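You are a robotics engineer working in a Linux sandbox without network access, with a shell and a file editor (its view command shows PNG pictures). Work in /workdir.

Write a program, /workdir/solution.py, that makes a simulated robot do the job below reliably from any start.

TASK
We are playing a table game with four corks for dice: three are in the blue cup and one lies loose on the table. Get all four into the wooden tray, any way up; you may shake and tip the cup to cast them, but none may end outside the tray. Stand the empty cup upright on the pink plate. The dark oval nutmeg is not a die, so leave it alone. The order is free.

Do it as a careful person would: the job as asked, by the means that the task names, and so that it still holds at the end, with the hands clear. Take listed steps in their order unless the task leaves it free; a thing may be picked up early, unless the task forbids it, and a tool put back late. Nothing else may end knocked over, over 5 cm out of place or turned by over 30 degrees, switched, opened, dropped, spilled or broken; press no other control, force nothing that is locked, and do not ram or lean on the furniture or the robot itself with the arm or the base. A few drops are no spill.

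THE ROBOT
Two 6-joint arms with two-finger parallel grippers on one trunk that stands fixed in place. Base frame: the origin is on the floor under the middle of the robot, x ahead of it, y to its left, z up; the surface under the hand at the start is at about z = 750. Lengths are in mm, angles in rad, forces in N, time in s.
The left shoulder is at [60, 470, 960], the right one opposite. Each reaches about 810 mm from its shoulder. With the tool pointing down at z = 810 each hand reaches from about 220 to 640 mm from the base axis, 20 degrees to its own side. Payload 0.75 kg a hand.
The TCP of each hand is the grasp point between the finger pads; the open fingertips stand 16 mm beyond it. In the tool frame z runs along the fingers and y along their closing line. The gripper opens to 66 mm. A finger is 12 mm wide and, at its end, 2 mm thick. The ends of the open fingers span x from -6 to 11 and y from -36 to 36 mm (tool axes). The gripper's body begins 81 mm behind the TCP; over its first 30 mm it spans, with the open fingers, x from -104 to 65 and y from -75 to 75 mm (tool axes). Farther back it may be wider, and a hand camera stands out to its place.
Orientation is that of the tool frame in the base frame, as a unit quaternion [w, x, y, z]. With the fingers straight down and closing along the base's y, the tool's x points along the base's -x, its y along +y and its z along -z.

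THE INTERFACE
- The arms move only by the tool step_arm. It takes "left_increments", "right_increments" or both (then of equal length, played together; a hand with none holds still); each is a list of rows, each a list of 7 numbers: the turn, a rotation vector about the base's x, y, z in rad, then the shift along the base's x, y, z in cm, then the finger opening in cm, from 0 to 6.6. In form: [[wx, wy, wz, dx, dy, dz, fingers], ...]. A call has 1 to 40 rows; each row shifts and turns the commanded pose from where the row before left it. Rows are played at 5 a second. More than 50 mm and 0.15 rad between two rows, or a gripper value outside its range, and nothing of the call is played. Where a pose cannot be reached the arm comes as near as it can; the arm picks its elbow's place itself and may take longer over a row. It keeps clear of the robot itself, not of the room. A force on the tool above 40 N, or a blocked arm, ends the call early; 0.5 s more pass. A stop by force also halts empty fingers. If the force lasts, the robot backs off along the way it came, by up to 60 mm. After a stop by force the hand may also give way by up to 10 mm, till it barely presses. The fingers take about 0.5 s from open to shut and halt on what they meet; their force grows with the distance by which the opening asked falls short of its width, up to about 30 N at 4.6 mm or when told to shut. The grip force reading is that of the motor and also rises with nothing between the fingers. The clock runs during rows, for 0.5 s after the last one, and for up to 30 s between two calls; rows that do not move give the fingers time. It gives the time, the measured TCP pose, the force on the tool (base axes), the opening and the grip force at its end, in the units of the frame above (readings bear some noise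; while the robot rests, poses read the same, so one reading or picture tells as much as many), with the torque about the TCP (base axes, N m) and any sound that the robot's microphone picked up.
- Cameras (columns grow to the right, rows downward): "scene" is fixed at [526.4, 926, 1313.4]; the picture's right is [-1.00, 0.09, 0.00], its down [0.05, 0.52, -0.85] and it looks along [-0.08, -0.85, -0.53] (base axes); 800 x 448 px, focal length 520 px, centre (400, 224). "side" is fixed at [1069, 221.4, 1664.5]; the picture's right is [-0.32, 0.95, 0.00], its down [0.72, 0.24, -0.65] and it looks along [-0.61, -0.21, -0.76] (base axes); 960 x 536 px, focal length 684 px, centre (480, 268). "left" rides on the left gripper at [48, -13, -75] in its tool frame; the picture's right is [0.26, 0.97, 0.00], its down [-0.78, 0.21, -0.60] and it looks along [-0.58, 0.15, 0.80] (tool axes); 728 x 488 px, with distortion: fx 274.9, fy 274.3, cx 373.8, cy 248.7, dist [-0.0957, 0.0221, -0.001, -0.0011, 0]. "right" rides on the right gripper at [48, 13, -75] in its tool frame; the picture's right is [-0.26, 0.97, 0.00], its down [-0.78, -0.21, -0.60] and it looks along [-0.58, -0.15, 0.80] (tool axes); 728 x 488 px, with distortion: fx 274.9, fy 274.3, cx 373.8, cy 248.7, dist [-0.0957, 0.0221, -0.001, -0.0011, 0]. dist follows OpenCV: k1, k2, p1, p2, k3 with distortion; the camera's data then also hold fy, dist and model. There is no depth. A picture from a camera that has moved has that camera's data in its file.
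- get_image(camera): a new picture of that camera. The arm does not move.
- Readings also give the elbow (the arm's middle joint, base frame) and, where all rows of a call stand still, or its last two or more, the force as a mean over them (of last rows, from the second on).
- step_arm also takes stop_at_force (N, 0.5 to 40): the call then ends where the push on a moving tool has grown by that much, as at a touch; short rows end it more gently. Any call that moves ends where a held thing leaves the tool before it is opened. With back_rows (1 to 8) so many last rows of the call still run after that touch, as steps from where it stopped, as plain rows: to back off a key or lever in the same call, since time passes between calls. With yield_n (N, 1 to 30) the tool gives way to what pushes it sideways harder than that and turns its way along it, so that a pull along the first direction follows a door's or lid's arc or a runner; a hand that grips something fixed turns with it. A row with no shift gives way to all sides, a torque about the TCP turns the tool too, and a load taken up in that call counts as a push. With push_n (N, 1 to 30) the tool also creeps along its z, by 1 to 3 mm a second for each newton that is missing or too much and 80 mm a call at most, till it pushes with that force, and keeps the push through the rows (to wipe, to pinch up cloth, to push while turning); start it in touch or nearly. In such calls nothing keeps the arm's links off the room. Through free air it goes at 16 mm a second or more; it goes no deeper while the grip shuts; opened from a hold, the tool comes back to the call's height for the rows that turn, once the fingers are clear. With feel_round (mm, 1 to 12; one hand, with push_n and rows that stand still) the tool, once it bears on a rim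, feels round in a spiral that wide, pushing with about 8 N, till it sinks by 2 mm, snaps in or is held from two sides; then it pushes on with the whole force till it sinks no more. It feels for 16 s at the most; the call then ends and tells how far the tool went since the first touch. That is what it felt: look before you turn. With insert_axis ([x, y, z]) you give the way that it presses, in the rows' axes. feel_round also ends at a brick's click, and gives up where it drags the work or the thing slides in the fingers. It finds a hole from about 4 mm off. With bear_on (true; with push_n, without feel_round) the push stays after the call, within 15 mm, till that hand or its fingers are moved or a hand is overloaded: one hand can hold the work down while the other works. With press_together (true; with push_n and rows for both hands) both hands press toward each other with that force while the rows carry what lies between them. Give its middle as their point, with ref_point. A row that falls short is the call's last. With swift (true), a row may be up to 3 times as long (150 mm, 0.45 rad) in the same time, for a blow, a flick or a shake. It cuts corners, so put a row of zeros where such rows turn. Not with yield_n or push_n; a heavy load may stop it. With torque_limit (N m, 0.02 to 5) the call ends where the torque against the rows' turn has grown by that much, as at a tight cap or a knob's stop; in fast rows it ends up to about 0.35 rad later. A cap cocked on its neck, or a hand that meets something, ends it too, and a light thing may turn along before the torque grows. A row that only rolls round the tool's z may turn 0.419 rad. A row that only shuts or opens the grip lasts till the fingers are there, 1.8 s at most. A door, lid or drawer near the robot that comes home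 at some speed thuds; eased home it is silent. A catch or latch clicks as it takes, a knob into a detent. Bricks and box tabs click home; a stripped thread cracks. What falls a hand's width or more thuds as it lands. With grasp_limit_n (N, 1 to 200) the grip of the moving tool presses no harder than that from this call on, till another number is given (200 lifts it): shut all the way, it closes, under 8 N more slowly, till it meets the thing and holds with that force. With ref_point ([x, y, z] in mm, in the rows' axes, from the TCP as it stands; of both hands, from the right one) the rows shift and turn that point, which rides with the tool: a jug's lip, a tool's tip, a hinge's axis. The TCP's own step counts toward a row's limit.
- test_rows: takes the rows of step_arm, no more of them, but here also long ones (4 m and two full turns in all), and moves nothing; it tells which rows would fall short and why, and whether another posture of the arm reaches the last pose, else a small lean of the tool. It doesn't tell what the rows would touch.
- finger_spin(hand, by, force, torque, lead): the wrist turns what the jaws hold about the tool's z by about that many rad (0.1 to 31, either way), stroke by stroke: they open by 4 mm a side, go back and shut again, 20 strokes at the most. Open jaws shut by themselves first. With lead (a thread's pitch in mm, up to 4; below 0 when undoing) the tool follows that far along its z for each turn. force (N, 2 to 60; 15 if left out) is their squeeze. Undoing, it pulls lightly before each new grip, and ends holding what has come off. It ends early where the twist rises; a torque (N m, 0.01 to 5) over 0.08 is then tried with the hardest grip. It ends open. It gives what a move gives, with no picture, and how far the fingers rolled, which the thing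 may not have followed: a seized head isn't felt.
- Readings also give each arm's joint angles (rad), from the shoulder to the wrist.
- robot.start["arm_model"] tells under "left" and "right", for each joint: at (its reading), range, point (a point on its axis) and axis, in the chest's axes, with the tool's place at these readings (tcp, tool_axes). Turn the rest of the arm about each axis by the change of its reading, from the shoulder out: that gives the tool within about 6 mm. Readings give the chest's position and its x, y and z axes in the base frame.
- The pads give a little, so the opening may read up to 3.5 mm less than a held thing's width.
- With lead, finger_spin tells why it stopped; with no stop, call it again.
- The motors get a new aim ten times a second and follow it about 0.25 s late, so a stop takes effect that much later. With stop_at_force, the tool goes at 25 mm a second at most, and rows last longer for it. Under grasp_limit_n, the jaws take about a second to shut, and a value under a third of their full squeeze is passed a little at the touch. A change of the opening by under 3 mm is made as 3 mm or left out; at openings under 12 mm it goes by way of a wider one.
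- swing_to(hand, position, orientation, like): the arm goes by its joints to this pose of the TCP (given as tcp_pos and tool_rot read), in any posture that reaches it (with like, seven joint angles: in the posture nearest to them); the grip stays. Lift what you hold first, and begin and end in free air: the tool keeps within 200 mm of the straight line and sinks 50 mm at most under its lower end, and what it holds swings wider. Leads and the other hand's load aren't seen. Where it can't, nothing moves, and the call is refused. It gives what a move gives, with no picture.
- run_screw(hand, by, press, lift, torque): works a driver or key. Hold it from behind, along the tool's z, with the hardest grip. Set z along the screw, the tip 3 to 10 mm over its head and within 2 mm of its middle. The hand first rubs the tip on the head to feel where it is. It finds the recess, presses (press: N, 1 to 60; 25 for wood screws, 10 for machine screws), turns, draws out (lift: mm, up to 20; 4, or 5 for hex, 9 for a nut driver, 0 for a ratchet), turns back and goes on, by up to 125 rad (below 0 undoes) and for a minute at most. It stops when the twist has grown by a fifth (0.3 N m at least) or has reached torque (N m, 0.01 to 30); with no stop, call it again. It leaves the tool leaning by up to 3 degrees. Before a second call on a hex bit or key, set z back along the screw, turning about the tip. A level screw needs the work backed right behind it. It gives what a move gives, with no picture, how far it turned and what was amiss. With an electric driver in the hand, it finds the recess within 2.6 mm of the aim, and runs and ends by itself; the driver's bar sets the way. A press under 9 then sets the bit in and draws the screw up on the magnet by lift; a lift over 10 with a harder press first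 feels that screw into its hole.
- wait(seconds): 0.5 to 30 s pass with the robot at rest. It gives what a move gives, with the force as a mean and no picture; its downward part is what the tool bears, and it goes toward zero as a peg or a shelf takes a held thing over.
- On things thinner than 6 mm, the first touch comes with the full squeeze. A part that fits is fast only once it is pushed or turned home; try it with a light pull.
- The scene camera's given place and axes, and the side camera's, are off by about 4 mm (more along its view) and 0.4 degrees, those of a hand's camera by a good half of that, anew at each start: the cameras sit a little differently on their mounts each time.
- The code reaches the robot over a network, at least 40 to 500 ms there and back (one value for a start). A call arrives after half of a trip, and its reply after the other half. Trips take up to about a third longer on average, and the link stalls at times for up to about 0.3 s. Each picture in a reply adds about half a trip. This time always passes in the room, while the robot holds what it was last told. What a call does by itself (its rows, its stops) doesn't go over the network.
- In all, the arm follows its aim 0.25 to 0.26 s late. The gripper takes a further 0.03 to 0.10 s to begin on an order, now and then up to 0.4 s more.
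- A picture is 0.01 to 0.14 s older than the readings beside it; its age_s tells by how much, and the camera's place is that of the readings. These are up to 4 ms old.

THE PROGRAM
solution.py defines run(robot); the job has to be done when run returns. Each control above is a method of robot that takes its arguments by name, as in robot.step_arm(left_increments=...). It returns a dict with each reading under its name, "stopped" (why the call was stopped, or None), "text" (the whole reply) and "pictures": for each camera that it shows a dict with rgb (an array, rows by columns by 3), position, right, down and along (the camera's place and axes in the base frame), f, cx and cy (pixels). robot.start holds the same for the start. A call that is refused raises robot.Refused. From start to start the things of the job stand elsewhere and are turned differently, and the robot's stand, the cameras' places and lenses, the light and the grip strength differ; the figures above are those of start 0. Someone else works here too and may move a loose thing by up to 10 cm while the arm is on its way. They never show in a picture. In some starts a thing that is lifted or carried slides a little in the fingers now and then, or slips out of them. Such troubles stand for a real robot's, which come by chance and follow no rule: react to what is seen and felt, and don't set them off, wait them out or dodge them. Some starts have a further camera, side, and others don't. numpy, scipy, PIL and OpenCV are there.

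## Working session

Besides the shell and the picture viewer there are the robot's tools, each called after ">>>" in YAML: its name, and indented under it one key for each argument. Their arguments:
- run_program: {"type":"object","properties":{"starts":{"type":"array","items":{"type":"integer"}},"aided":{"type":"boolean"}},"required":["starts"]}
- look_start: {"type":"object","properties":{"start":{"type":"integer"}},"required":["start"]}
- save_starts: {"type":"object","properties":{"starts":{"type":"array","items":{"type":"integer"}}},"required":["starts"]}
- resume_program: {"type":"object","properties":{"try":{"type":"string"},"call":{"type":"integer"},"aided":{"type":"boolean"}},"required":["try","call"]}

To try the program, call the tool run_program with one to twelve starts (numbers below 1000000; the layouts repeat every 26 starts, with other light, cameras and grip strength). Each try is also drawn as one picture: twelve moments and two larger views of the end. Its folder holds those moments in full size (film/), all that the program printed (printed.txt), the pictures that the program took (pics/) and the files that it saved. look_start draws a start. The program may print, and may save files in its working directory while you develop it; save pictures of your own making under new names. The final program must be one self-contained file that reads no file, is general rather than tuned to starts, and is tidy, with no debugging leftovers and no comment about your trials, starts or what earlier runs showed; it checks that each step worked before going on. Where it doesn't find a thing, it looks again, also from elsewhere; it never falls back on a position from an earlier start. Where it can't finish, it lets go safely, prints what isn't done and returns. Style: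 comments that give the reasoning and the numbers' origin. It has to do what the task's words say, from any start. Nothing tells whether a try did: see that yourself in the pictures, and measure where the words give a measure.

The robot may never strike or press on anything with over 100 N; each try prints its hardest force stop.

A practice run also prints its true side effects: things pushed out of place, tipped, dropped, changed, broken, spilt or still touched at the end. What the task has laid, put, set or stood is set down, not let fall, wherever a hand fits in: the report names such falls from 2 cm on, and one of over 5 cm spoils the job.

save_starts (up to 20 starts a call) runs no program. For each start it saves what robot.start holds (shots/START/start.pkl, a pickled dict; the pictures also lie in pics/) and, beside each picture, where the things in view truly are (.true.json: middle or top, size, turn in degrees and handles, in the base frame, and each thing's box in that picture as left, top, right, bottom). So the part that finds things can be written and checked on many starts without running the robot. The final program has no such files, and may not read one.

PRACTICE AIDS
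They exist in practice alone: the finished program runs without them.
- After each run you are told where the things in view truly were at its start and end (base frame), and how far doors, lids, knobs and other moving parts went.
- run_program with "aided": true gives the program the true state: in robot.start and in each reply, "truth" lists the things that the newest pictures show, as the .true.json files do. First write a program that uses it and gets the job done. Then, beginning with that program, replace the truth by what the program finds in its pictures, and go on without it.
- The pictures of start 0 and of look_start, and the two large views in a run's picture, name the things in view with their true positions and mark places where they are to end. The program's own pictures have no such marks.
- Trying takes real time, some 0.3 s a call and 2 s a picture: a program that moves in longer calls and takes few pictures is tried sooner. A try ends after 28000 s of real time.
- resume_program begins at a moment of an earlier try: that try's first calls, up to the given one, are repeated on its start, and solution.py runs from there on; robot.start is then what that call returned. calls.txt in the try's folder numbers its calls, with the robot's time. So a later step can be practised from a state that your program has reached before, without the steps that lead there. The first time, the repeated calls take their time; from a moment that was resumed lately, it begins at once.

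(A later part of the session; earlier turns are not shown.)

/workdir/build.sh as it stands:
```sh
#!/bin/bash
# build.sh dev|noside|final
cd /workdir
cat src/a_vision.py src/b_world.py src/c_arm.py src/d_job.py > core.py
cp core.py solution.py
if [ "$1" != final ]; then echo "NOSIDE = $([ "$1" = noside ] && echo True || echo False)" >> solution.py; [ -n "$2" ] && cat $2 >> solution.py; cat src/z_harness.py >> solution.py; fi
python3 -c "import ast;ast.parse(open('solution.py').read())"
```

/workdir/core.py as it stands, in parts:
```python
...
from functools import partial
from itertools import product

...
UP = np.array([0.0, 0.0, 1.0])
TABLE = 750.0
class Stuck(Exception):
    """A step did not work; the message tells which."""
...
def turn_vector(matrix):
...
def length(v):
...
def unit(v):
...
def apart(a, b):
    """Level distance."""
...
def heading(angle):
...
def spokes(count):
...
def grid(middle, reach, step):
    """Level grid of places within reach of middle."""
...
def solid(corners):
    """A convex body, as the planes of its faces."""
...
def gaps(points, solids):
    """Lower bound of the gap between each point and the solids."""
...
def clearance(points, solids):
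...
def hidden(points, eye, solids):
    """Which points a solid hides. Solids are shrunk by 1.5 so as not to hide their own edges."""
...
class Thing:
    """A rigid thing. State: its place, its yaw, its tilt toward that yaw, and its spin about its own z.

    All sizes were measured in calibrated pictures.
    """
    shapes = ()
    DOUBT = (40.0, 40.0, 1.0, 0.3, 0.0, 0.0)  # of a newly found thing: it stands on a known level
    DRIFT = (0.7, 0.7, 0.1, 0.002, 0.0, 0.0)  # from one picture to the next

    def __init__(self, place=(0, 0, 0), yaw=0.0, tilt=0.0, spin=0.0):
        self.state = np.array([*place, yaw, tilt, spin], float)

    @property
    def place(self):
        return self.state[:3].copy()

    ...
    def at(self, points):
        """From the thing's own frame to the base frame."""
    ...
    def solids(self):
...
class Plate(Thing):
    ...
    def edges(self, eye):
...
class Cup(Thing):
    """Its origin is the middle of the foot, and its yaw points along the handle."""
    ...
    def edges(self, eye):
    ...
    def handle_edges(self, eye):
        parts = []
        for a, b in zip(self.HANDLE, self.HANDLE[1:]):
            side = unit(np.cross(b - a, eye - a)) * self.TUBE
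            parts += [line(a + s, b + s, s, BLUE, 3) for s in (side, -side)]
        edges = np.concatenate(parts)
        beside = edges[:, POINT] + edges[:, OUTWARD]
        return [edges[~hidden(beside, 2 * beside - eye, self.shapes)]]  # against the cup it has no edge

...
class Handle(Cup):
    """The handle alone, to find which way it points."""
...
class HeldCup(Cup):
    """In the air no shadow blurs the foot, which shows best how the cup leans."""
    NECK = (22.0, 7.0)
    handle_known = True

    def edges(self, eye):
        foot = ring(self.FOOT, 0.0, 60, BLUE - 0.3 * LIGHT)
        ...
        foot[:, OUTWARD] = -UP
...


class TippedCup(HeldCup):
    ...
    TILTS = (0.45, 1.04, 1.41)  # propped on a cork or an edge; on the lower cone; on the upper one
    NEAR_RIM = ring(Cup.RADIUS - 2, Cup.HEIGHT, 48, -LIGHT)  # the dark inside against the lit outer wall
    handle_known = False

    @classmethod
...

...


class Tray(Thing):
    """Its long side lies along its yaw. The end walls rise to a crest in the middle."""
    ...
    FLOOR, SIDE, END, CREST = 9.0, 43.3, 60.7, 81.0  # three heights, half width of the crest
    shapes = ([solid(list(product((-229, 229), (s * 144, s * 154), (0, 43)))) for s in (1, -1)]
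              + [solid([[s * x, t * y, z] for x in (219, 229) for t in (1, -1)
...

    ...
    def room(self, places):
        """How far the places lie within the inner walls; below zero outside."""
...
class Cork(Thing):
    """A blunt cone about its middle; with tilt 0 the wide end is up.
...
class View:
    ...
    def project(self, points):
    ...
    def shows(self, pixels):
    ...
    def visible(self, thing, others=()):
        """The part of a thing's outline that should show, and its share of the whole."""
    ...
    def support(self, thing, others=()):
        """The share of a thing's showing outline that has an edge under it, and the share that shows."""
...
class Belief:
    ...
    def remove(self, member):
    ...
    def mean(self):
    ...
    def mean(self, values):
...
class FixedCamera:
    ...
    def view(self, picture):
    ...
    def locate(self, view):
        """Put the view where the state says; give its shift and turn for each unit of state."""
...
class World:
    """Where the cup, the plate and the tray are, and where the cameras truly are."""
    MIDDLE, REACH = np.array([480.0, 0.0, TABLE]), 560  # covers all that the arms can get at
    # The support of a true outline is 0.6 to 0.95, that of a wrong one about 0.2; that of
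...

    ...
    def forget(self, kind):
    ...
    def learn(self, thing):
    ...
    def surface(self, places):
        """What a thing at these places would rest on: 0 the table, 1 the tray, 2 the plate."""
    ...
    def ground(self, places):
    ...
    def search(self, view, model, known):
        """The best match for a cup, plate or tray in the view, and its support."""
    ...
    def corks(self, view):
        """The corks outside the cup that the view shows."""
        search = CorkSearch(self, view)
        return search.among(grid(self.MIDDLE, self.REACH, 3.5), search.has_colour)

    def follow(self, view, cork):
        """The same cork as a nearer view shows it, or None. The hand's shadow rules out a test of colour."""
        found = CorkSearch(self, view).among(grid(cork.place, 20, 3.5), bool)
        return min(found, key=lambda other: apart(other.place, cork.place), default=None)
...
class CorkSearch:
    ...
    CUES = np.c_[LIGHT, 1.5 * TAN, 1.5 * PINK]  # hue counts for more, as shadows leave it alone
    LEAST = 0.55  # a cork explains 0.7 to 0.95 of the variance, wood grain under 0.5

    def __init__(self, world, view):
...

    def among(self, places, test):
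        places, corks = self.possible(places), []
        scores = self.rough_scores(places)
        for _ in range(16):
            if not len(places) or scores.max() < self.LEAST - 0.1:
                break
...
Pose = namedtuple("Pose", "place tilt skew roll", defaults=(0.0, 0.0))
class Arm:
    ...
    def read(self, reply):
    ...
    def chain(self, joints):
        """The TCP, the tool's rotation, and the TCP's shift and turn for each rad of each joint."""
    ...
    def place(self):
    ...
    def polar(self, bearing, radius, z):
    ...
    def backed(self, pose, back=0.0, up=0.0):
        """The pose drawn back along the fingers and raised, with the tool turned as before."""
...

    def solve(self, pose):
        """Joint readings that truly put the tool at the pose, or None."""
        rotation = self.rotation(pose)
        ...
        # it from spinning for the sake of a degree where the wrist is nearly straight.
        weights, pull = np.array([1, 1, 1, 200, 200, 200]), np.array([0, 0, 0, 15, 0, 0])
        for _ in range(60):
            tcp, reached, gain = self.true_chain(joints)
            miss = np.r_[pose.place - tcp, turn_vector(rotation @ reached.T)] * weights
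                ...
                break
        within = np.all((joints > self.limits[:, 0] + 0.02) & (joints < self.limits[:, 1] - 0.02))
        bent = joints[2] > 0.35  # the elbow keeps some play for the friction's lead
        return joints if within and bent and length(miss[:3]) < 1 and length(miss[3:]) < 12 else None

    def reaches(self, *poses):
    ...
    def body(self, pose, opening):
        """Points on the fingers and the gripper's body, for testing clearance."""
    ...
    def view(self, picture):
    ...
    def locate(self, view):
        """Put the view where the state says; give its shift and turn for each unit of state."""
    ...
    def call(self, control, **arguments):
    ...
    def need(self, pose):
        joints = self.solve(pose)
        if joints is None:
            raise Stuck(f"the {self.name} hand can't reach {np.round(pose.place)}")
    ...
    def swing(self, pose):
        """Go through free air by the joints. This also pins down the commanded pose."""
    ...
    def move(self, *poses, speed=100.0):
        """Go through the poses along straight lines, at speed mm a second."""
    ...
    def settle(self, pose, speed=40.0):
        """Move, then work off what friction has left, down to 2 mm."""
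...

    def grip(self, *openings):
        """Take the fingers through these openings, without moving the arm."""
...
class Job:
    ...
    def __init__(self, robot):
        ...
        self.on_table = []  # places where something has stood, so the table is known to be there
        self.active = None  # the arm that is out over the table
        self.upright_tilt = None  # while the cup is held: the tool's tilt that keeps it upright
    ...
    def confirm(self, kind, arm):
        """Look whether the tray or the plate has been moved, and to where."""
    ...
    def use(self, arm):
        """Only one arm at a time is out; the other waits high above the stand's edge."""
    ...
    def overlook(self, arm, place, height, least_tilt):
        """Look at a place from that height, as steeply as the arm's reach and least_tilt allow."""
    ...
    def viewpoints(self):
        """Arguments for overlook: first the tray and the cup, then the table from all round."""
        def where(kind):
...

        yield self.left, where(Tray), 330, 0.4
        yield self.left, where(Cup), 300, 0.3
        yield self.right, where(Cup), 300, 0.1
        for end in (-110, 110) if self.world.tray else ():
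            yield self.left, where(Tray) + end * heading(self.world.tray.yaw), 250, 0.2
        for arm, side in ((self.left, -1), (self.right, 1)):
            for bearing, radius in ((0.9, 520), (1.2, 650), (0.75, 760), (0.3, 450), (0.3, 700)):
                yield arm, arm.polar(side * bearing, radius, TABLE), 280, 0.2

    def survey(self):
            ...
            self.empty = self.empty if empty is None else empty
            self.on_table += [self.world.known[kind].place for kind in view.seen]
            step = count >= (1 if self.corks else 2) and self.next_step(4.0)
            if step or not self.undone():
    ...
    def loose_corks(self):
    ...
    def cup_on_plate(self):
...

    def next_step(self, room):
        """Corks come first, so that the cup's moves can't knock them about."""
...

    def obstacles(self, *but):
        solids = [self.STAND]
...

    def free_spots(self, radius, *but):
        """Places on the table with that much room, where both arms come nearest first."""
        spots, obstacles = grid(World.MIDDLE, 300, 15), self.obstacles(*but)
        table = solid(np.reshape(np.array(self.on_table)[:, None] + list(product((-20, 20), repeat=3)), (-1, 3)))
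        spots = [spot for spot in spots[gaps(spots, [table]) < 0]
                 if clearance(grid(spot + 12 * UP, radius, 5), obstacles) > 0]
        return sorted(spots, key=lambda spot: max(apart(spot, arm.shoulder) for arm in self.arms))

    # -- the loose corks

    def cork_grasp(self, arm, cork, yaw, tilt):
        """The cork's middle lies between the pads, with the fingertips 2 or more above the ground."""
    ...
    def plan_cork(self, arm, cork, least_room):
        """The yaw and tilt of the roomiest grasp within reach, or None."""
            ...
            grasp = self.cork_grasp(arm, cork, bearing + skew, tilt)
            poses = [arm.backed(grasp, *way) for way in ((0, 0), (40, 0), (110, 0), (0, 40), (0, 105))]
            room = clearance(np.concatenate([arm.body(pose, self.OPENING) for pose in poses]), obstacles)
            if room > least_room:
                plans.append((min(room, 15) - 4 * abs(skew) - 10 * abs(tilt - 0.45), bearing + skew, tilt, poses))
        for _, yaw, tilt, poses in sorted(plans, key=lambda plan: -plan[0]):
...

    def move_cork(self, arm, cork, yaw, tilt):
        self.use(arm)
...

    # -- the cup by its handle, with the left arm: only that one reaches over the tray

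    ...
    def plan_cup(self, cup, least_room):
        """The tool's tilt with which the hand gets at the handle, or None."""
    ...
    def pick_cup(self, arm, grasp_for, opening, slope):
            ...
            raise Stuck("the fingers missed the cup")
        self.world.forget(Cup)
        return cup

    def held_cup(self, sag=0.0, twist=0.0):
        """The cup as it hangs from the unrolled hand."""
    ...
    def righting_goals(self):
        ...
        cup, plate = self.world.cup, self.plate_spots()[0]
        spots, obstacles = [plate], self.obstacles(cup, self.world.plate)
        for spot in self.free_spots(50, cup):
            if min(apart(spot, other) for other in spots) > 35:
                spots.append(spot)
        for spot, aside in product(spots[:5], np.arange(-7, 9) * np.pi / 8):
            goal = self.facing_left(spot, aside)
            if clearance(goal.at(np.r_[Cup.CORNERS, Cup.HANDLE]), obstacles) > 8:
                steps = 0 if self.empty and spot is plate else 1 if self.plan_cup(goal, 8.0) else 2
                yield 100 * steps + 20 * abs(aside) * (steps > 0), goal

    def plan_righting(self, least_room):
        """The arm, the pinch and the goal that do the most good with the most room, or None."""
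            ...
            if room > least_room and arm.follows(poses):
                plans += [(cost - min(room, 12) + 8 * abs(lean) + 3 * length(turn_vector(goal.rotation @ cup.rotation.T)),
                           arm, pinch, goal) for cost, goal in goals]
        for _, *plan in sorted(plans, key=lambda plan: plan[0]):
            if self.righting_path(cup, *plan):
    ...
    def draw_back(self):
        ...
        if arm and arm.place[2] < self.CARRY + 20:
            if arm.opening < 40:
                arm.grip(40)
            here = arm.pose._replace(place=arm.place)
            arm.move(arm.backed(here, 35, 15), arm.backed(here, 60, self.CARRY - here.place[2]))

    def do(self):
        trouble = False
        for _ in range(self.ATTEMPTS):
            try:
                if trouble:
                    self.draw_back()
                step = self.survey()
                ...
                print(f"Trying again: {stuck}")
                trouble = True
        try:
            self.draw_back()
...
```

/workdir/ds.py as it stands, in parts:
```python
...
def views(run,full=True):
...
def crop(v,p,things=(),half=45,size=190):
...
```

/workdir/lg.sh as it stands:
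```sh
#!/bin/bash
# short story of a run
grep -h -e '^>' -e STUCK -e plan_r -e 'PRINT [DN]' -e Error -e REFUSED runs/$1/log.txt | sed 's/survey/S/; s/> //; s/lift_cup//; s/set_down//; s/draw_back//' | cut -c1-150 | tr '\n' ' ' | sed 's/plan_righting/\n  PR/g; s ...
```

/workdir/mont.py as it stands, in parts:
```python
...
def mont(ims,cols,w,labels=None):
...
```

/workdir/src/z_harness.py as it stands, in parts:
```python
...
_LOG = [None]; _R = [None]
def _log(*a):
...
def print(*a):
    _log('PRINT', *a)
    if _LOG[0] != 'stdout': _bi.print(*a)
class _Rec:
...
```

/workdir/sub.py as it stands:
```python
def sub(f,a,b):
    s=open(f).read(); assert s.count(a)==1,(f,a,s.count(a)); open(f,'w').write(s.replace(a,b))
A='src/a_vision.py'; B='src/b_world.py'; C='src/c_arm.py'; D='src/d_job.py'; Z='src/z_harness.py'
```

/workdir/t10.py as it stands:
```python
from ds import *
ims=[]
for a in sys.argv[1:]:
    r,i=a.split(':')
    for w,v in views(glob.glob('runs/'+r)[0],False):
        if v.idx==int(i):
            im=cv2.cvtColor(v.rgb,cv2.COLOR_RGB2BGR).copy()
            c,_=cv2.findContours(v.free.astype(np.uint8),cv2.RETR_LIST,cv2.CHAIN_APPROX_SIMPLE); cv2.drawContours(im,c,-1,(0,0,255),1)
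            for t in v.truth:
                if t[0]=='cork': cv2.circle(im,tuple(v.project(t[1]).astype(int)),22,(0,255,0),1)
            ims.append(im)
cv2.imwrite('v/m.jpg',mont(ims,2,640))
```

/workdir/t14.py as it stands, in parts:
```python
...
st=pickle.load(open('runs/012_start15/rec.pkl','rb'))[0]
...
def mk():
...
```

```bash
cd /workdir && echo 3; tail -75 runs/015_start3/log.txt | grep -e look -e plan_r -e corks | sed 's/Tray.*Plate[^ ]*[^s]*s[0-9./]* //' | cut -c1-130 | head -24; grep -h 'teac' runs/015_start3/log.txt | tail -1; python3 t10.py 015_start3:$(grep -o 'look[0-9]*' runs/015_start3/log.txt | tail -14 | head -1 | tr -dc 0-9) 015_start3:$(grep -o 'look[0-9]*' runs/015_start3/log.txt | tail -13 | head -1 | tr -dc 0-9)
```

```text
3
    look136 right 1.5s TippedCup[471.9  45.  771.4]228[  61 -118] s0.58/0.63 H
    corks 0.2s [570.  -46.5 764. ] 180 0 s0.90;
    look137 right 0.2s TippedCup?[471.9  45.  771.4]228[  61 -118] s0.16/0.17 H
    corks 0.3s [570.  -46.5 764. ] 180 0 s0.90;
    look138 right 0.1s TippedCup?[471.9  45.  771.4]228[  61 -118] s0.00/0.00 H
    corks 0.3s [570.  -47.5 764. ] 180 0 s0.89;
    look139 scene 0.6s TippedCup[471.7  44.4 771.6]228[  60 -118] s0.62/1.00 H
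    look140 right 0.9s TippedCup[472.1  43.9 771.4]228[  60 -118] s0.56/0.34 H
    look141 scene 0.5s TippedCup[472.1  43.6 771.6]228[  60 -119] s0.62/1.00 H
    look142 right 0.1s TippedCup?[472.1  43.4 771.6]228[  60 -119] s0.00/0.00 H
    look143 scene 0.5s TippedCup[472.1  43.4 771.5]228[  59 -119] s0.67/1.00 
    look144 left 0.1s TippedCup?[472.2  43.3 771.5]228[  59 -119] s0.00/0.00 
    corks 1.5s [601. 181. 773.] 0 0 s0.64;
    look145 left 0.5s TippedCup[471.6  44.9 771.7]228[  60 -115] s0.78/0.98 H
    corks 2.1s [594.5 180.  773. ] 0 0 s0.94; [572.  -44.5 764. ] 180 0 s0.91; [609.5 186.  768.9] 85 0 s0.57;
    look146 right 1.5s TippedCup[471.9  44.6 771.6]228[  61 -115] s0.56/0.61 H
    corks 0.2s [570.  -44.5 764. ] 180 0 s0.90;
    look147 right 0.2s TippedCup?[471.9  44.6 771.5]228[  61 -115] s0.09/0.19 H
    corks 0.3s [570.  -44.5 764. ] 180 0 s0.90;
    look148 right 0.1s TippedCup?[471.9  44.6 771.5]228[  61 -115] s0.00/0.00 H
    corks 0.4s [569.  -45.5 764. ] 180 0 s0.91;
    look149 scene 0.5s TippedCup[471.6  44.4 771.6]227[  60 -115] s0.64/1.00 H
    look150 right 1.0s TippedCup[471.8  44.  771.4]228[  60 -115] s0.53/0.33 H
    look151 scene 0.5s TippedCup[471.8  43.7 771.6]227[  60 -115] s0.61/1.00 H
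      TRUE cork 429 3 772 62 105; cork 450 26 765 92 136; teac 446 29 789 60 126;
```

View /workdir/v/m.jpg

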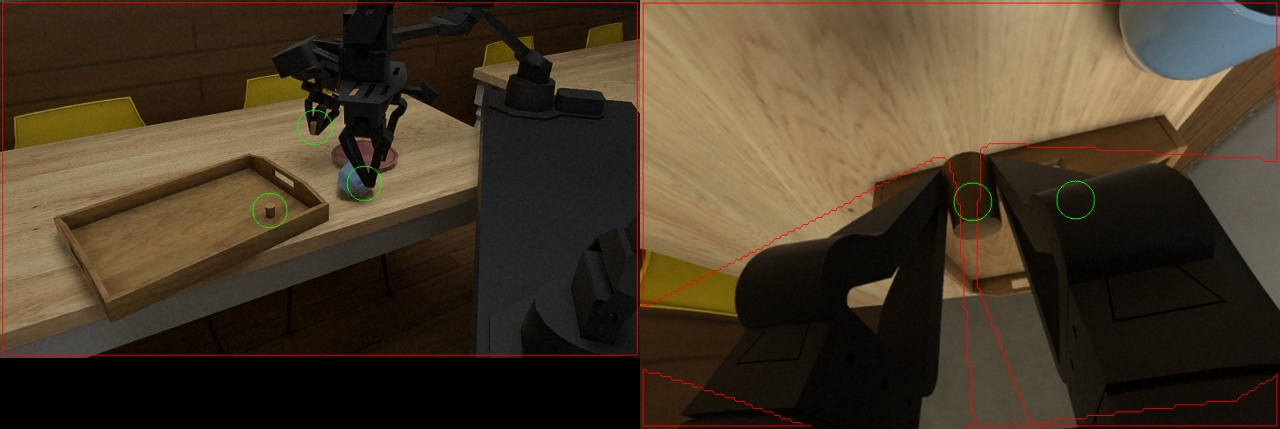

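```bash
cd /workdir && sed -n '166,182p' runs/015_start1/log.txt | sed 's/Tray.*Cup/Cup/' | cut -c1-130; cat > t15.py <<'EOF'
from t14 import *
j=mk(); a=j.left
print(np.degrees(a.limits).round().T)
for p in (Pose(np.array([312,33,888.]),1.2,0.73),Pose(np.array([548,72,824.]),1.2,-1.1,-1.8)):
    print(a.solve(p))
EOF
python3 t15.py
```

```text
    corks 1.8s [597.   89.5 768.9] 85 147 s0.84; [557. 117. 773.] 0 0 s0.88;
  98 swing l t160.2 [364  60 973] q [53 20 80  0 63 -1] F [ 14 -17   3] gap 66.1  
    look36 left 0.4s Cup[406.9   3.2 750. ]136 s0.88/1.00 H
    corks 2.1s [556. 117. 773.] 0 0 s0.92; [597.   91.  768.9] 85 153 s0.89;
    empty False
> pick_cup
  100 swing l t165.9 [306 104 922] q [ 65   8 139  33 -39 -20] F [  7 -10  -7] gap 66.1  
  101 step_ l t167.1 [305 103 892] q [ 65  16 140  28 -48 -13] F [ 2 -4  7] gap 44.0  
    look37 left 0.2s Cup[406.6   3.  750.1]136 s0.96/1.00 H
  103 step_ l t169.1 [336  75 852] q [ 62  27 131  23 -50 -10] F [-5  8  8] gap 44.0  
    look38 left 0.2s Cup[406.2   3.  750.1]137 s0.79/1.00 H
  105 step_ l t172.0 [364  46 813] q [ 60  38 121  21 -50  -9] F [-8 10  7] gap 44.0  
  106 step_ l t173.1 [364  46 812] q [ 60  38 121  21 -50  -9] F [-5  4 -4] gap 44.0  
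  107 step_ l t174.2 [364  45 813] q [ 60  38 121  21 -50  -9] F [-1  1 -8] gap 44.0  
    settled [ 0.6  0.5 -0.9] at [363.   44.  808.1] [1.2, 0.19, 0.0]
    look39 left 0.1s Cup[405.8   3.4 750.2]162 s0.76/0.37 H
  109 step_ l t176.3 [351  29 813] q [ 74  43 107  69 -56 -31] F [-3 14  8] gap 44.0  
[[-175. -104.    2. -175. -105. -175.]
 [ 175.   70.  178.  175.  126.  175.]]
None
[ 0.39  1.17  0.84  1.28  1.27 -0.13]
```

```bash
cd /workdir && cat tr.py | head -30; cat > t16.py <<'EOF'
from ds import *
ims=[]
for w,v in views('runs/015_start1',False):
    if v.idx==39:
        w.cup.handle_known=True
        for y in (137,150,162):
            w.cup.state[3]=np.radians(y); print(y,v.support(w.cup,w.things),len(v.visible(Handle(w.cup.place,w.cup.yaw))[0]))
            ims.append(crop(v,w.cup.middle,[w.cup],half=70,size=330))
cv2.imwrite('v/m.jpg',mont(ims,3,330))
EOF
python3 t16.py
```

```text
import json,glob,pickle,numpy as np
def truth(s):
    out={}
    for f in sorted(glob.glob(f'shots/{s}/pics/*.true.json')):
        for t in json.load(open(f))['things']:
            k=(t['name'],tuple(t.get('centre',t.get('top'))))
            out[k]=t
    return list(out.values())
def start(s): return pickle.load(open(f'shots/{s}/start.pkl','rb'))
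if __name__=='__main__':
  for s in range(28):
    st=start(s)
    print('==',s,list(st['pictures']),st['left_tcp_pos'],st['right_tcp_pos'],st['chest position'],'scene',st['pictures']['scene']['position'], st['pictures'].get('side',{}).get('position'))
    for t in sorted(truth(s),key=lambda t:t['name']):
        if t['name']=='cork' and t['centre'][2]>790: continue
        print('   ',t['name'],t.get('centre',t.get('top')),t['size'],t['yaw'],t.get('tilt'),t.get('handles','') if 'cup' in t['name'] else '')
137 (0.8134708068991074, np.float64(0.3684210526315789)) 0
150 (0.6917937339975827, np.float64(0.45)) 3
162 (0.7994918669719818, np.float64(0.3469387755102041)) 3
```

View /workdir/v/m.jpg

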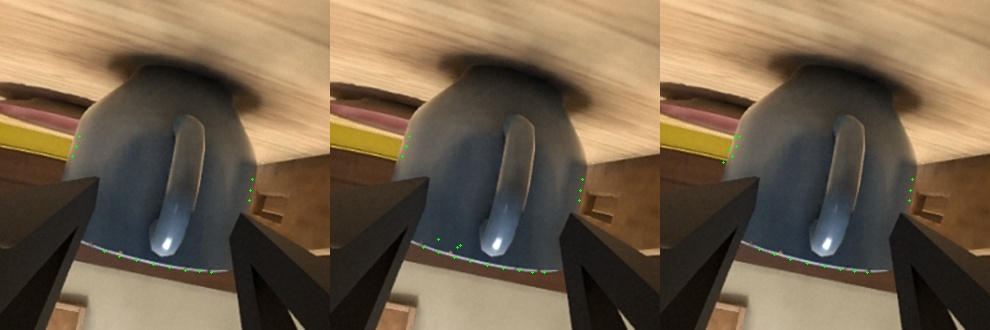

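```bash
cd /workdir && python3 - <<'EOF'
from sub import *
sub(A,'''        return [edges[~hidden(beside, 2 * beside - eye, self.shapes)]]  # against the cup it has no edge''',
'''        edges = edges[~hidden(beside, 2 * beside - eye, self.shapes)]  # against the cup it has no edge
        return [edges if len(edges) >= 9 else edges[:0]]  # a few stray points would latch on to the rim''')
sub(A,'''    NECK = (22.0, 7.0)
    handle_known = True
''','''    NECK = (22.0, 7.0)
''')
sub(A,'''the dark inside against the lit outer wall
    handle_known = False
''','''the dark inside against the lit outer wall
''')
sub(C,'''        weights, pull = np.array([1, 1, 1, 200, 200, 200]), np.array([0, 0, 0, 15, 0, 0])
        for _ in range(60):
''','''        weights = np.array([1, 1, 1, 200, 200, 200])
        for _ in range(60):
            pull = 15 * np.exp(-(joints[4] / 0.45) ** 2) * np.eye(6)[3]
''')
sub(C,'''    def solve(self, pose):
        """Joint readings that truly put the tool at the pose, or None."""''','''    def solve(self, pose, spare=0.1):
        """Joint readings that truly put the tool at the pose with that much to spare for corrections, or None."""''')
sub(C,'''        within = np.all((joints > self.limits[:, 0] + 0.02) & (joints < self.limits[:, 1] - 0.02))
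        bent = joints[2] > 0.35  # the elbow keeps some play for the friction's lead
''','''        within = np.minimum(joints - self.limits[:, 0], self.limits[:, 1] - joints).min() > 0.02 + spare
        bent = joints[2] > 0.25 + 1.5 * spare  # the elbow keeps some play for the friction's lead
''')
sub(C,'''        joints = self.solve(pose)
        if joints is None:''','''        joints = self.solve(pose, 0.0)
        if joints is None:''')
sub(C,'''    def grip(self, *openings):''','''    def retreat(self, height):
        """Back out and rise. This is left to the robot's own solver, which comes as near as it can."""
        tcp, rotation, _ = self.chain(self.joints)
        shifts = [(10 * UP - 40 * rotation[:, 2]) / 4] * 4 + [((height - tcp[2]) * UP - 30 * rotation[:, 2]) / 8] * 8
        self.command = None
        rows = [[0, 0, 0, *(shift / 10).tolist(), self.opening / 10] for shift in shifts]
        self.call(self.robot.step_arm, **{self.name + "_increments": rows})

    def grip(self, *openings):''')
sub(D,'''            if arm.opening < 40:
                arm.grip(40)
            here = arm.pose._replace(place=arm.place)
            arm.move(arm.backed(here, 35, 15), arm.backed(here, 60, self.CARRY - here.place[2]))
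''','''            if arm.opening < self.PINCH_OPENING:
                arm.grip(min(arm.gap + 20, 66))
            arm.retreat(self.CARRY)
''')
sub(D,'''        self.world.forget(Cup)
        return cup
''','''        self.world.forget(Cup)
        self.seen.discard(Cup)
        return cup
''')
s=open(D).read()
a=s.index("    def next_step(self, room):"); b=s.index("    def obstacles(self")
s=s[:a]+'''    def steps(self, room):
        """The steps that can be taken now. Corks come first, so that the cup's moves can't knock them about."""
        if Tray not in self.seen:
            return
        for arm, cork in product(self.arms, self.loose_corks()):
            plan = self.plan_cork(arm, cork, room)
            if plan and self.cork_release(arm, cork, self.cork_grasp(arm, cork, *plan)):
                yield partial(self.move_cork, arm, cork, plan, room)
        cup = self.world.cup
        if not {Cup, Plate} <= self.seen or not cup.handle_known:
            return
        if not cup.tilt:
            if self.empty is None or self.empty and self.cup_on_plate():
                return
            if tilt := self.plan_cup(cup, room):
                yield partial(self.move_cup, tilt)
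        if plan := self.plan_righting(room):
            yield partial(self.right_cup, *plan)

    def next_step(self, room):
        """The first step that can be taken, or a later one where that has failed twice running."""
        steps = list(islice(self.steps(room), 1 + self.setbacks // 2))
        return steps[-1] if steps else None

'''+s[b:]
a=s.index("    def free_spots(self"); b=s.index("    # -- the loose corks")
s=s[:a]+'''    def free_spots(self, radius, *but):
        """Places on the table with that much room, 35 or more apart; first those nearest to both arms."""
        spots, obstacles, chosen = grid(World.MIDDLE, 300, 12), self.obstacles(*but), []
        table = solid([np.r_[place[:2], TABLE + z] for place in self.on_table for z in (-1, 1)])
        spots = spots[gaps(spots, [table]) < 0]
        for spot in sorted(spots, key=lambda spot: max(apart(spot, arm.shoulder) for arm in self.arms)):
            if all(apart(spot, other) >= 35 for other in chosen) and clearance(grid(spot + 12 * UP, radius, 5), obstacles) > 0:
                chosen.append(spot)
        return [spot for spot in chosen if not self.world.surface(spot)]

'''+s[b:]
a=s.index("    def move_cork(self"); b=s.index("    # -- the cup by its handle")
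s=s[:a]+'''    def move_cork(self, arm, cork, plan, room):
        self.use(arm)
        self.corks.remove(cork)
        cork, grasp = self.pick_cork(arm, cork, plan, room)
        try:
            self.lay_cork(arm, cork, grasp)
        except Stuck:
            if arm.holding:
                arm.move(arm.backed(grasp, 0, 105), grasp)
            raise

    def pick_cork(self, arm, cork, plan, room):
        """Come in along the fingers, correcting the aim from each picture. Gives the cork and the grasp."""
        grasp = self.cork_grasp(arm, cork, *plan)
        arm.swing(arm.backed(grasp, 110, 50))
        arm.opening = self.OPENING
        for back in (110, 40, 0):
            (arm.move if back else arm.settle)(arm.backed(grasp, back))
            cork = self.world.follow(self.look(arm), cork)
            if not cork:
                raise Stuck("the cork is not where it was seen")
            if back == 110 and cork.lying:  # this view is the first to tell well which way it points
                plan = self.plan_cork(arm, cork, room) or plan
            grasp = self.cork_grasp(arm, cork, *plan)
        if length(grasp.place - arm.place) > 3.5:
            arm.settle(grasp)
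        arm.grip(0)
        if not 12 < arm.gap < 32:
            raise Stuck("the fingers missed the cork")
        self.on_table.append(cork.place)
        return cork, grasp

    def cork_release(self, arm, cork, grasp):
        """Where the left hand sets the cork into the tray, or the right one where the left can take it; or None."""
        tray, obstacles = self.world.tray, self.obstacles(cork)
        if arm is self.left:
            spots = grid(tray.place + Tray.FLOOR * UP, 260, 15)
            spots = sorted(spots[tray.room(spots) > 60], key=lambda spot: apart(spot, cork.place) + apart(spot, arm.shoulder))
        else:
            spots = (spot for spot in self.free_spots(35, cork)
                     if apart(spot, cork.place) > 30 and self.plan_cork(self.left, Cork(spot + Cork.HALF * UP), 10.0))
        height = grasp.place[2] - cork.place[2] + cork.rest_height + 2
        for spot in spots:
            release = Pose(spot + height * UP, max(grasp.tilt, 0.45))
            if arm.reaches(release, arm.backed(release, 0, 100)) and clearance(arm.body(release, self.OPENING), obstacles) > 12:
                return release
        return None

    def lay_cork(self, arm, cork, grasp):
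        above = arm.backed(grasp, 0, 105)  # the corks in the cup stand up to 88 high
        for _ in range(2):
            arm.move(above)
            self.confirm(Tray, arm)
            release = self.cork_release(arm, cork, grasp)
            if not release:
                raise Stuck("no free spot for the cork is within reach")
            above = arm.backed(release, 0, 100)
        if not arm.holding:
            raise Stuck("the cork slipped from the fingers")
        arm.move(above, release, speed=70)
        arm.grip(40)
        arm.move(arm.backed(release, 40, 10), arm.backed(release, 80, 90))

'''+s[b:]
open(D,'w').write(s)
sub(D,'''        spots, obstacles = [plate], self.obstacles(cup, self.world.plate)
        for spot in self.free_spots(50, cup):
            if min(apart(spot, other) for other in spots) > 35:
                spots.append(spot)
        for spot, aside in product(spots[:5], np.arange(-7, 9) * np.pi / 8):
''','''        obstacles = self.obstacles(cup, self.world.plate)
        for spot, aside in product([plate, *self.free_spots(55, cup)[:4]], np.arange(-7, 9) * np.pi / 8):
''')
sub(D,'''            self.on_table += [self.world.known[kind].place for kind in view.seen]
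''','''            self.on_table += [place for kind in view.seen for place in self.world.known[kind].at(kind.FEET)]
''')
sub(A,'''    shapes = ()
''','''    shapes = ()
    FEET = np.zeros((1, 3))  # points that the table is sure to bear
''')
sub(A,'''    shapes = ([solid(list(product((-229, 229)''','''    FEET = np.array(list(product((-180, 180), (-110, 110), [0])))
    shapes = ([solid(list(product((-229, 229)''')
sub(A,"from itertools import product","from itertools import islice, product")
sub(D,'''        self.active = None  # the arm''','''        self.setbacks = 0  # steps that have failed since one last worked
        self.chance = np.random.default_rng(0)
        self.active = None  # the arm''')
sub(D,'''    def obstacles(self, *but):''','''    def whim(self):
        """Noise on the plans' merits, so that a plan that keeps failing gives way to another."""
        return self.chance.normal(0, 4 * max(self.setbacks - 1, 0))

    def obstacles(self, *but):''')
sub(D,'''                plans.append((min(room, 15) - 4 * abs(skew) - 10 * abs(tilt - 0.45), bearing + skew, tilt, poses))''',
'''                merit = min(room, 15) - 4 * abs(skew) - 10 * abs(tilt - 0.45) + self.whim()
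                plans.append((merit, bearing + skew, tilt, poses))''')
sub(D,"for way in ((0, 0), (40, 0), (110, 0), (0, 40), (0, 105))]","for way in ((0, 0), (40, 0), (110, 50), (0, 40), (0, 105))]")
sub(D,'''                plans += [(cost - min(room, 12) + 8 * abs(lean) + 3 * length(turn_vector(goal.rotation @ cup.rotation.T)),
                           arm, pinch, goal) for cost, goal in goals]
''','''                merit = min(room, 12) - 8 * abs(lean) + self.whim()
                plans += [(cost - merit, arm, pinch, goal) for cost, goal in goals]
''')
sub(D,'''                yield 100 * steps + 20 * abs(aside) * (steps > 0), goal
''','''                swing = length(turn_vector(goal.rotation @ cup.rotation.T))
                yield 100 * steps + 20 * abs(aside) * (steps > 0) + 3 * swing, goal
''')
sub(D,'''        trouble = False
        for _ in range(self.ATTEMPTS):
            try:
                if trouble:
''','''        for _ in range(self.ATTEMPTS):
            try:
                if self.setbacks:
''')
sub(D,'''                trouble = False
''','''                self.setbacks = 0
''')
sub(D,'''                trouble = True
''','''                self.setbacks += 1
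                if self.setbacks > 6:
                    break
''')
sub(D,'''        for end in (-110, 110) if self.world.tray else ():
            yield self.left, where(Tray) + end * heading(self.world.tray.yaw), 250, 0.2
        for arm, side in ((self.left, -1), (self.right, 1)):
            for bearing, radius in ((0.9, 520), (1.2, 650), (0.75, 760), (0.3, 450), (0.3, 700)):
                yield arm, arm.polar(side * bearing, radius, TABLE), 280, 0.2
''','''        # The fingers leave a band of the table in view that is 180 deep and 600 wide.
        for arm, bearings in ((self.right, (0.85, 0.3)), (self.left, (-0.6, -0.15, -1.05))):
            for bearing, radius in product(bearings, (840, 710, 570, 430)):
                yield arm, arm.polar(bearing, radius, TABLE), 280, 0.3
''')
sub(D,"        yield self.left, where(Tray), 330, 0.4\n","        yield self.left, where(Tray) - 25 * heading(self.left.bearing(where(Tray))), 330, 0.5\n")
sub(D,"        yield self.right, where(Cup), 300, 0.1\n","        yield self.right, where(Cup), 300, 0.3\n")
sub(B,"return search.among(grid(self.MIDDLE, self.REACH, 3.5), search.has_colour)","return search.among(grid(self.MIDDLE, self.REACH, 3.5), 0.62, search.has_colour)")
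sub(B,"among(grid(cork.place, 20, 3.5), bool)","among(grid(cork.place, 20, 3.5), 0.5, bool)")
sub(B,"    LEAST = 0.55  # a cork explains 0.7 to 0.95 of the variance, wood grain under 0.5\n","")
sub(B,'''    def among(self, places, test):
''','''    def among(self, places, least, test):
        """The corks there that pass the test. A cork scores 0.7 to 0.95, a shadow up to 0.6, wood grain less."""
''')
s=open(B).read().replace("self.LEAST","least"); open(B,'w').write(s)
sub(Z,"""    _log('PRINT', *a)
    if _LOG[0] != 'stdout': _bi.print(*a)""","""    _log('PRINT', *a)
    if _LOG[0] != 'stdout' and not a[0].startswith('Try'): _bi.print(*a)""")
EOF
./build.sh noside ex/drop.py; cat > t17.py <<'EOF'
from t14 import *
# coverage of the viewpoints
ims=[]
for tray,plate,cup in (((660,209,45),(428,-163),(428,-163)),((750,216,38),(568,-108),(568,-108)),((699,303,51),(444,-144),(403,35))):
    j=mk(); w=j.world
    w.learn(Tray((*tray[:2],750),np.radians(tray[2]))); w.learn(Plate((*plate,750))); w.learn(Cup((*cup,750)))
    P=grid(World.MIDDLE,560,8); P[:,2]=w.ground(P)+10; n=np.zeros(len(P)); out=[]
    for a in j.arms:
        a.swing=lambda pose,a=a: setattr(a,'joints',a.need(pose)); a.grip=lambda *x:0
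    def look(a):
        v=a.view(st['pictures'][a.name]); a.locate(v); return v
    j.look=look
    for vp in j.viewpoints():
        v=j.overlook(*vp); e=v.eye-P
        ok=(length(e)<520)&(unit(e)[:,2]>0.55)&v.shows(v.project(P[:,None]+18*spokes(6)@v.axes)).all(1)&~hidden(P,v.eye,w.tray.solids()+w.cup.solids())
        n+=ok; out.append('%d'%(100*np.mean(n[w.tray.room(P)>10]>0)))
    print(*out)
    im=np.zeros((141,141,3),np.uint8); q=np.rint((P-World.MIDDLE)[:,:2]/8).astype(int)
    im[70-q[:,0],70-q[:,1]]=np.array([[0,0,200],[0,160,200],[0,160,0],[90,220,90]])[np.minimum(n,3).astype(int)]
    ims.append(cv2.resize(im,None,fx=2.5,fy=2.5,interpolation=0))
cv2.imwrite('v/m.jpg',np.hstack(ims))
EOF
OMP_NUM_THREADS=1 python3 t17.py
```

```text
82 83 83 87 90 90 90 90 90 90 90 97 98 99 99 99 99 99 99 99 99 100 100
79 80 80 87 87 87 87 87 87 87 87 90 90 92 92 99 99 99 99 99 99 99 99
84 91 91 93 93 93 93 93 93 93 93 95 95 96 96 99 99 99 99 99 99 99 99
```

View /workdir/v/m.jpg

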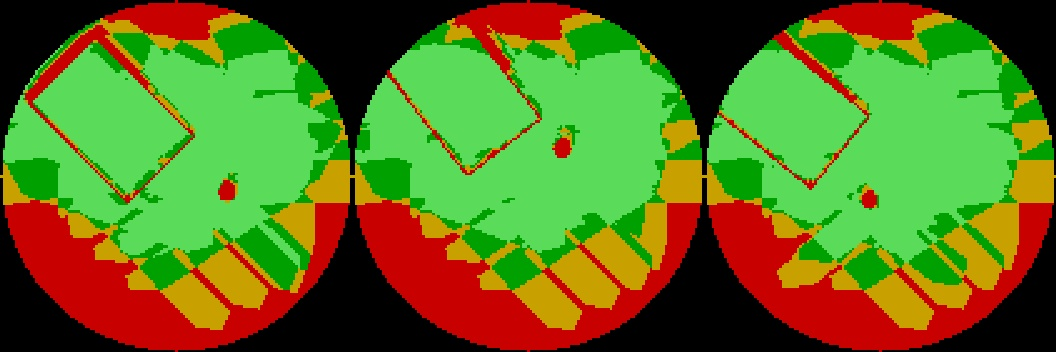

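```bash
cd /workdir && python3 - <<'EOF'
from sub import *
sub(D,"((self.right, (0.85, 0.3)), (self.left, (-0.6, -0.15, -1.05)))","((self.right, (1.15, 0.5)), (self.left, (-0.3, -1.05)))")
sub(D,"(840, 710, 570, 430)","(800, 660, 520, 380)")
sub(B,"np.array([480.0, 0.0, TABLE]), 560  # covers all that the arms can get at","np.array([520.0, 50.0, TABLE]), 580  # covers all that the arms can get at, and the tray")
EOF
./build.sh noside ex/drop.py; sed -i 's/,560,8/,556,8/' t17.py; OMP_NUM_THREADS=1 python3 t17.py; python3 -c "
import cv2;i=cv2.imread('v/m.jpg');cv2.imwrite('v/m.jpg',cv2.resize(i,None,fx=.6,fy=.6))"
```

```text
82 84 84 90 90 90 90 90 90 90 90 98 98 99 99 99 99 99 99
79 81 81 86 86 86 86 86 86 86 86 95 95 97 97 97 97 98 98
82 88 88 88 88 88 88 88 88 88 88 98 98 99 99 99 99 99 99
```

View /workdir/v/m.jpg

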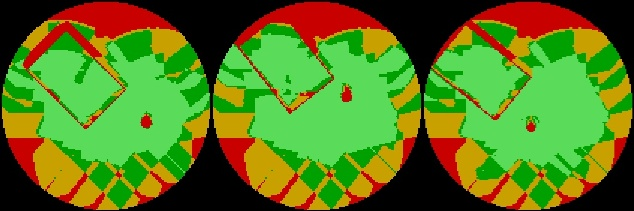

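>>> run_program:
  starts: [1,2,3,4]
  aided: true

```text
start 1: the program ran to its end; ended at 455 s after 259 calls; force stops 0; side effects: cork on the floor; picture: runs/016_start1/film.png
truly, at the start (base frame, mm): cork middle [345.0, -37.0, 764.0], turned -175.0 degrees; serving tray top [709.0, 175.0, 759.0], turned -128.0 degrees; cork middle [438.0, 0.0, 824.0], turned 45.0 degrees; cork middle [438.0, 0.0, 796.0], turned 45.0 degrees; cork middle [438.0, 0.0, 768.0], turned 45.0 degrees; teacup middle [429.0, 9.0, 783.0], turned 135.0 degrees; side plate middle [494.0, -161.0, 758.0], turned -47.0 degrees; nutmeg middle [427.0, -352.0, 758.0], turned 45.0 degrees; wooden tray middle [709.0, 175.0, 781.0], turned -128.0 degrees
truly, at the end (base frame, mm): cork middle [559.0, 117.0, 773.0], turned 176.0 degrees; serving tray top [709.0, 175.0, 759.0], turned -128.0 degrees; cork middle [362.0, 262.0, 10.0], turned -28.0 degrees; cork middle [691.0, 163.0, 769.0], turned 151.0 degrees; cork middle [632.0, 147.0, 769.0], turned -66.0 degrees; teacup middle [486.0, -150.0, 790.0], turned 124.0 degrees; side plate middle [494.0, -162.0, 758.0], turned -48.0 degrees; nutmeg middle [427.0, -352.0, 758.0], turned 45.0 degrees
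Not done: only 3 of the 4 corks are seen in the tray

start 2: the program ran to its end; ended at 210 s after 91 calls; force stops 0; side effects: hatch cup tipped; picture: runs/016_start2/film.png
truly, at the start (base frame, mm): cork middle [334.0, -4.0, 764.0], turned -31.0 degrees; serving tray top [733.0, 235.0, 759.0], turned -137.0 degrees; cork middle [474.0, 35.0, 824.0], turned 45.0 degrees; cork middle [474.0, 35.0, 796.0], turned 45.0 degrees; teacup middle [464.0, 45.0, 783.0], turned 135.0 degrees; side plate middle [578.0, -98.0, 758.0], turned -137.0 degrees; nutmeg middle [462.0, -317.0, 758.0], turned 45.0 degrees
truly, at the end (base frame, mm): cork middle [584.0, 205.0, 773.0], turned 1.0 degrees; serving tray top [733.0, 235.0, 759.0], turned -137.0 degrees; cork middle [579.0, -1.0, 760.0], turned 177.0 degrees; cork middle [555.0, 55.0, 763.0], turned -32.0 degrees; teacup middle [534.0, 45.0, 791.0], turned 141.0 degrees; side plate middle [578.0, -98.0, 758.0], turned -137.0 degrees; nutmeg middle [462.0, -317.0, 758.0], turned 45.0 degrees
Not done: only 1 of the 4 corks are seen in the tray; the cup is not seen to be empty; the cup is not seen upright on the plate

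start 3: the program ran to its end; ended at 462 s after 281 calls; force stops 0; side effects: hatch cup tipped; picture: runs/016_start3/film.png
truly, at the start (base frame, mm): cork middle [303.0, -76.0, 764.0], turned -56.0 degrees; serving tray top [730.0, 250.0, 759.0], turned 57.0 degrees; cork middle [474.0, 35.0, 824.0], turned 45.0 degrees; cork middle [474.0, 35.0, 796.0], turned 45.0 degrees; cork middle [474.0, 35.0, 768.0], turned 45.0 degrees; teacup middle [464.0, 45.0, 783.0], turned 135.0 degrees; side plate middle [467.0, -165.0, 758.0], turned 41.0 degrees; nutmeg middle [462.0, -317.0, 758.0], turned 45.0 degrees
truly, at the end (base frame, mm): cork middle [596.0, 176.0, 773.0], turned -19.0 degrees; serving tray top [730.0, 250.0, 759.0], turned 57.0 degrees; cork middle [627.0, 233.0, 773.0], turned -57.0 degrees; cork middle [761.0, 189.0, 769.0], turned -121.0 degrees; cork middle [718.0, 219.0, 773.0], turned 165.0 degrees; teacup middle [428.0, -9.0, 798.0], turned 111.0 degrees; side plate middle [467.0, -165.0, 758.0], turned 41.0 degrees; nutmeg middle [462.0, -317.0, 758.0], turned 45.0 degrees
Not done: the cup is not seen to be empty; the cup is not seen upright on the plate

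start 4: the program ran to its end; ended at 545 s after 306 calls; force stops 0; side effects: none; picture: runs/016_start4/film.png
truly, at the start (base frame, mm): cork middle [329.0, -78.0, 764.0], turned 157.0 degrees; serving tray top [682.0, 130.0, 759.0], turned -140.0 degrees; cork middle [403.0, -35.0, 824.0], turned 45.0 degrees; cork middle [403.0, -35.0, 796.0], turned 45.0 degrees; cork middle [403.0, -35.0, 768.0], turned 45.0 degrees; teacup middle [394.0, -26.0, 783.0], turned 135.0 degrees; side plate middle [478.0, -178.0, 758.0], turned 147.0 degrees; nutmeg middle [391.0, -388.0, 758.0], turned 45.0 degrees; wooden tray middle [682.0, 130.0, 781.0], turned -140.0 degrees
truly, at the end (base frame, mm): cork middle [532.0, 102.0, 773.0], turned 131.0 degrees; serving tray top [681.0, 130.0, 759.0], turned -140.0 degrees; cork middle [578.0, 55.0, 769.0], turned 50.0 degrees; cork middle [647.0, 42.0, 769.0], turned -64.0 degrees; cork middle [717.0, 102.0, 769.0], turned -39.0 degrees; teacup middle [471.0, -166.0, 790.0], turned 123.0 degrees; side plate middle [478.0, -178.0, 758.0], turned 147.0 degrees; nutmeg middle [391.0, -388.0, 758.0], turned 45.0 degrees
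Done.
```

```bash
cd /workdir && sed -i 's/; echo$/ | uniq -c -f2; echo/' lg.sh; for s in 1 2 3 4; do echo "== $s"; ./lg.sh 016_start$s; done; cat > t18.py <<'EOF'
# crops round the cup in the last survey of a run
from ds import *
ims=[];lab=[]
for r in sys.argv[1:]:
    V=list(views(glob.glob('runs/'+r)[0],False)); k=max(v.idx for w,v in V if v.cam=='scene')
    for w,v in V:
        for t in v.truth:
            if t[0]=='teacup': p=t[1]
        if v.idx in (k,k+2,k+3,k+5,k+6,k+18):
            ims.append(crop(v,p,[w.cup] if w.cup else [],half=110,size=200)); lab.append(v.idx)
cv2.imwrite('v/m.jpg',mont(ims,6,200,lab))
EOF
python3 t18.py 016_start2 016_start3; for s in 2 3; do grep look runs/016_start$s/log.txt | tail -20 | head -7| sed 's/Tray.*Plate[^ ]*[^s]*s[0-9./]* //'; grep teac runs/016_start$s/log.txt | tail -1; done
```

```text
== 1
      1 S pick_cork lay_cork S pick_cup cast < STUCK cast practice drop S 
      1  PR 1.0s right pinch [ -0. -40.4 58.8] [-0. 0.2 -1. ] goal [352. -46. 750.] 119 [ 1. 0.7 -0.3] right_cup pick_cup < STUCK right_cup the cup can't be stood up from this grasp S 
      1  PR 1.4s right pinch [-15.4 37.3 58.8] [ 0.4 0. -0.9] goal [448. 2. 750.] 129 [ 0.7 0.7 -0.1] right_cup pick_cup < STUCK pick_cup the cup is not where it was seen < STUCK right_cup the cup is not where it was seen S 
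      1  PR 1.1s right pinch [-15.4 -37.3 58.8] [ 0.1 0.2 -1. ] goal [352. -46. 750.] 119 [1.1 0.8 0.1] right_cup pick_cup S pick_cup cast stand_cup < STUCK stand_cup practice drop S 
      1  PR 1.5s right pinch [ -0. -40.4 58.8] [ 0.4 0.2 -0.9] goal [376. -10. 750.] 100 [1.2 0. 1.4] right_cup pick_cup S pick_cup < STUCK stopped in row 5 (left hand): the held thing left the tool; the commanded pose is now the measured one S pick_cup stand_cup S PRINT Not done: only 3 of the 4 corks are seen in the tray 

== 2
      1 S pick_cork lay_cork S pick_cup cast < STUCK cast practice drop S 
     18  PR 0.9s None 
      1  PR 0.9s None PRINT Not done: only 1 of the 4 corks are seen in the tray; the cup is not seen to be empty; the cup is not seen upright on the plate 

== 3
      1 S pick_cork lay_cork S pick_cup cast < STUCK cast practice drop S pick_cork lay_cork S pick_cork < STUCK pick_cork the cork is not where it was seen S pick_cork lay_cork S 
      1  PR 1.1s right pinch [ -0. -40.4 58.8] [-0. 0.2 -1. ] goal [340. -34. 750.] 119 [ 1. 0.7 -0.3] right_cup pick_cup < STUCK right_cup the cup can't be stood up from this grasp S 
      1  PR 1.3s right pinch [ 15.4 -37.3 58.8] [-0.1 0.2 -1. ] goal [ 467.7 -160. 756.8] 122 [1. 0.7 2.4] right_cup pick_cup < STUCK pick_cup the cup is not where it was seen < STUCK right_cup the cup is not where it was seen S 
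      1  PR 1.1s right pinch [ 15.4 -37.3 58.8] [-0.1 0.2 -1. ] goal [ 468.4 -159.9 756.8] 122 [ 1. 0.7 -0.7] right_cup pick_cup < STUCK right_cup the cup can't be stood up from this grasp S 
      1  PR 1.0s right pinch [-15.4 -37.3 58.8] [ 0.1 0.2 -1. ] goal [340. -34. 750.] 119 [1.1 0.8 0.1] right_cup pick_cup S pick_cup cast stand_cup < STUCK stand_cup practice drop S 
     16  PR 1.0s None 
      1  PR 1.0s None PRINT Not done: the cup is not seen to be empty; the cup is not seen upright on the plate 

== 4
      1 S pick_cork lay_cork S pick_cup cast < STUCK cast practice drop S 
      1  PR 3.6s right pinch [ 15.4 -37.3 58.8] [-0.4 -0. -0.9] goal [400. -46. 750.] -11 [ 1.1 0.2 -0.8] right_cup pick_cup < STUCK right_cup the cup can't be stood up from this grasp S 
      1  PR 1.2s right pinch [15.4 37.3 58.8] [-0.4 0. -0.9] goal [364. -46. 750.] 120 [1.1 0.1 0. ] right_cup pick_cup S pick_cup < STUCK stopped in row 8 (left hand): the held thing left the tool; the commanded pose is now the measured one S 
      1  PR 1.3s right pinch [15.4 37.3 58.8] [-0.1 -0.2 -1. ] goal [352. -34. 750.] 120 [0.9 1.2 0.7] right_cup pick_cup S pick_cup cast stand_cup < STUCK stand_cup practice drop S 
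      1  PR 1.5s right pinch [-28.5 -28.5 58.8] [ 0.4 -0.2 -0.9] goal [376. 38. 750.] 126 [1.2 0.9 2.2] right_cup pick_cup S pick_cup stand_cup S pick_cork lay_cork S PRINT Done. 

    look18 scene 0.5s TippedCup[526.6   5.3 783.3]49[80  0] s0.84/1.00 
    look19 left 0.4s TippedCup[526.   13.1 781.8]48[83  0] s0.73/0.34 
    look20 left 0.5s TippedCup[526.2  11.8 782.6]47[ 85 110] s0.80/1.00 H
    look21 right 0.7s TippedCup[525.9  12.5 782.9]47[ 85 112] s0.83/1.00 H
    look22 right 1.1s TippedCup[526.1  13.1 782.6]47[ 84 111] s0.63/1.00 H
    look23 right 0.9s TippedCup[526.2  13.3 782.6]46[  84 -143] s0.63/0.98 H
    look24 right 0.5s TippedCup?[526.1  13.3 782.7]46[  84 -143] s0.00/0.00 H
      TRUE cork 555 55 763 86 -31; teac 534 45 791 83 141;
    look82 scene 0.5s TippedCup[397.9 -14.2 783.3]6[84  0] s0.85/1.00 
    look83 left 0.1s TippedCup?[397.9 -13.9 783.3]6[84  0] s0.00/0.00 
    look84 left 0.8s TippedCup[397.3 -12.3 783.7]5[ 84 -78] s0.58/1.00 H
    look85 right 0.9s TippedCup[407.3  -6.5 768.5]2[ 71 158] s0.66/1.00 H
    look86 right 1.4s TippedCup[407.7  -7.  769.3]2[ 71 158] s0.59/0.30 H
    look87 right 0.9s TippedCup[396.5 -11.8 783.2]5[87  0] s0.88/1.00 
    look88 right 0.7s TippedCup[396.8 -12.2 782.3]6[86  0] s0.60/0.54 
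      TRUE teac 428 -9 798 83 111;
```

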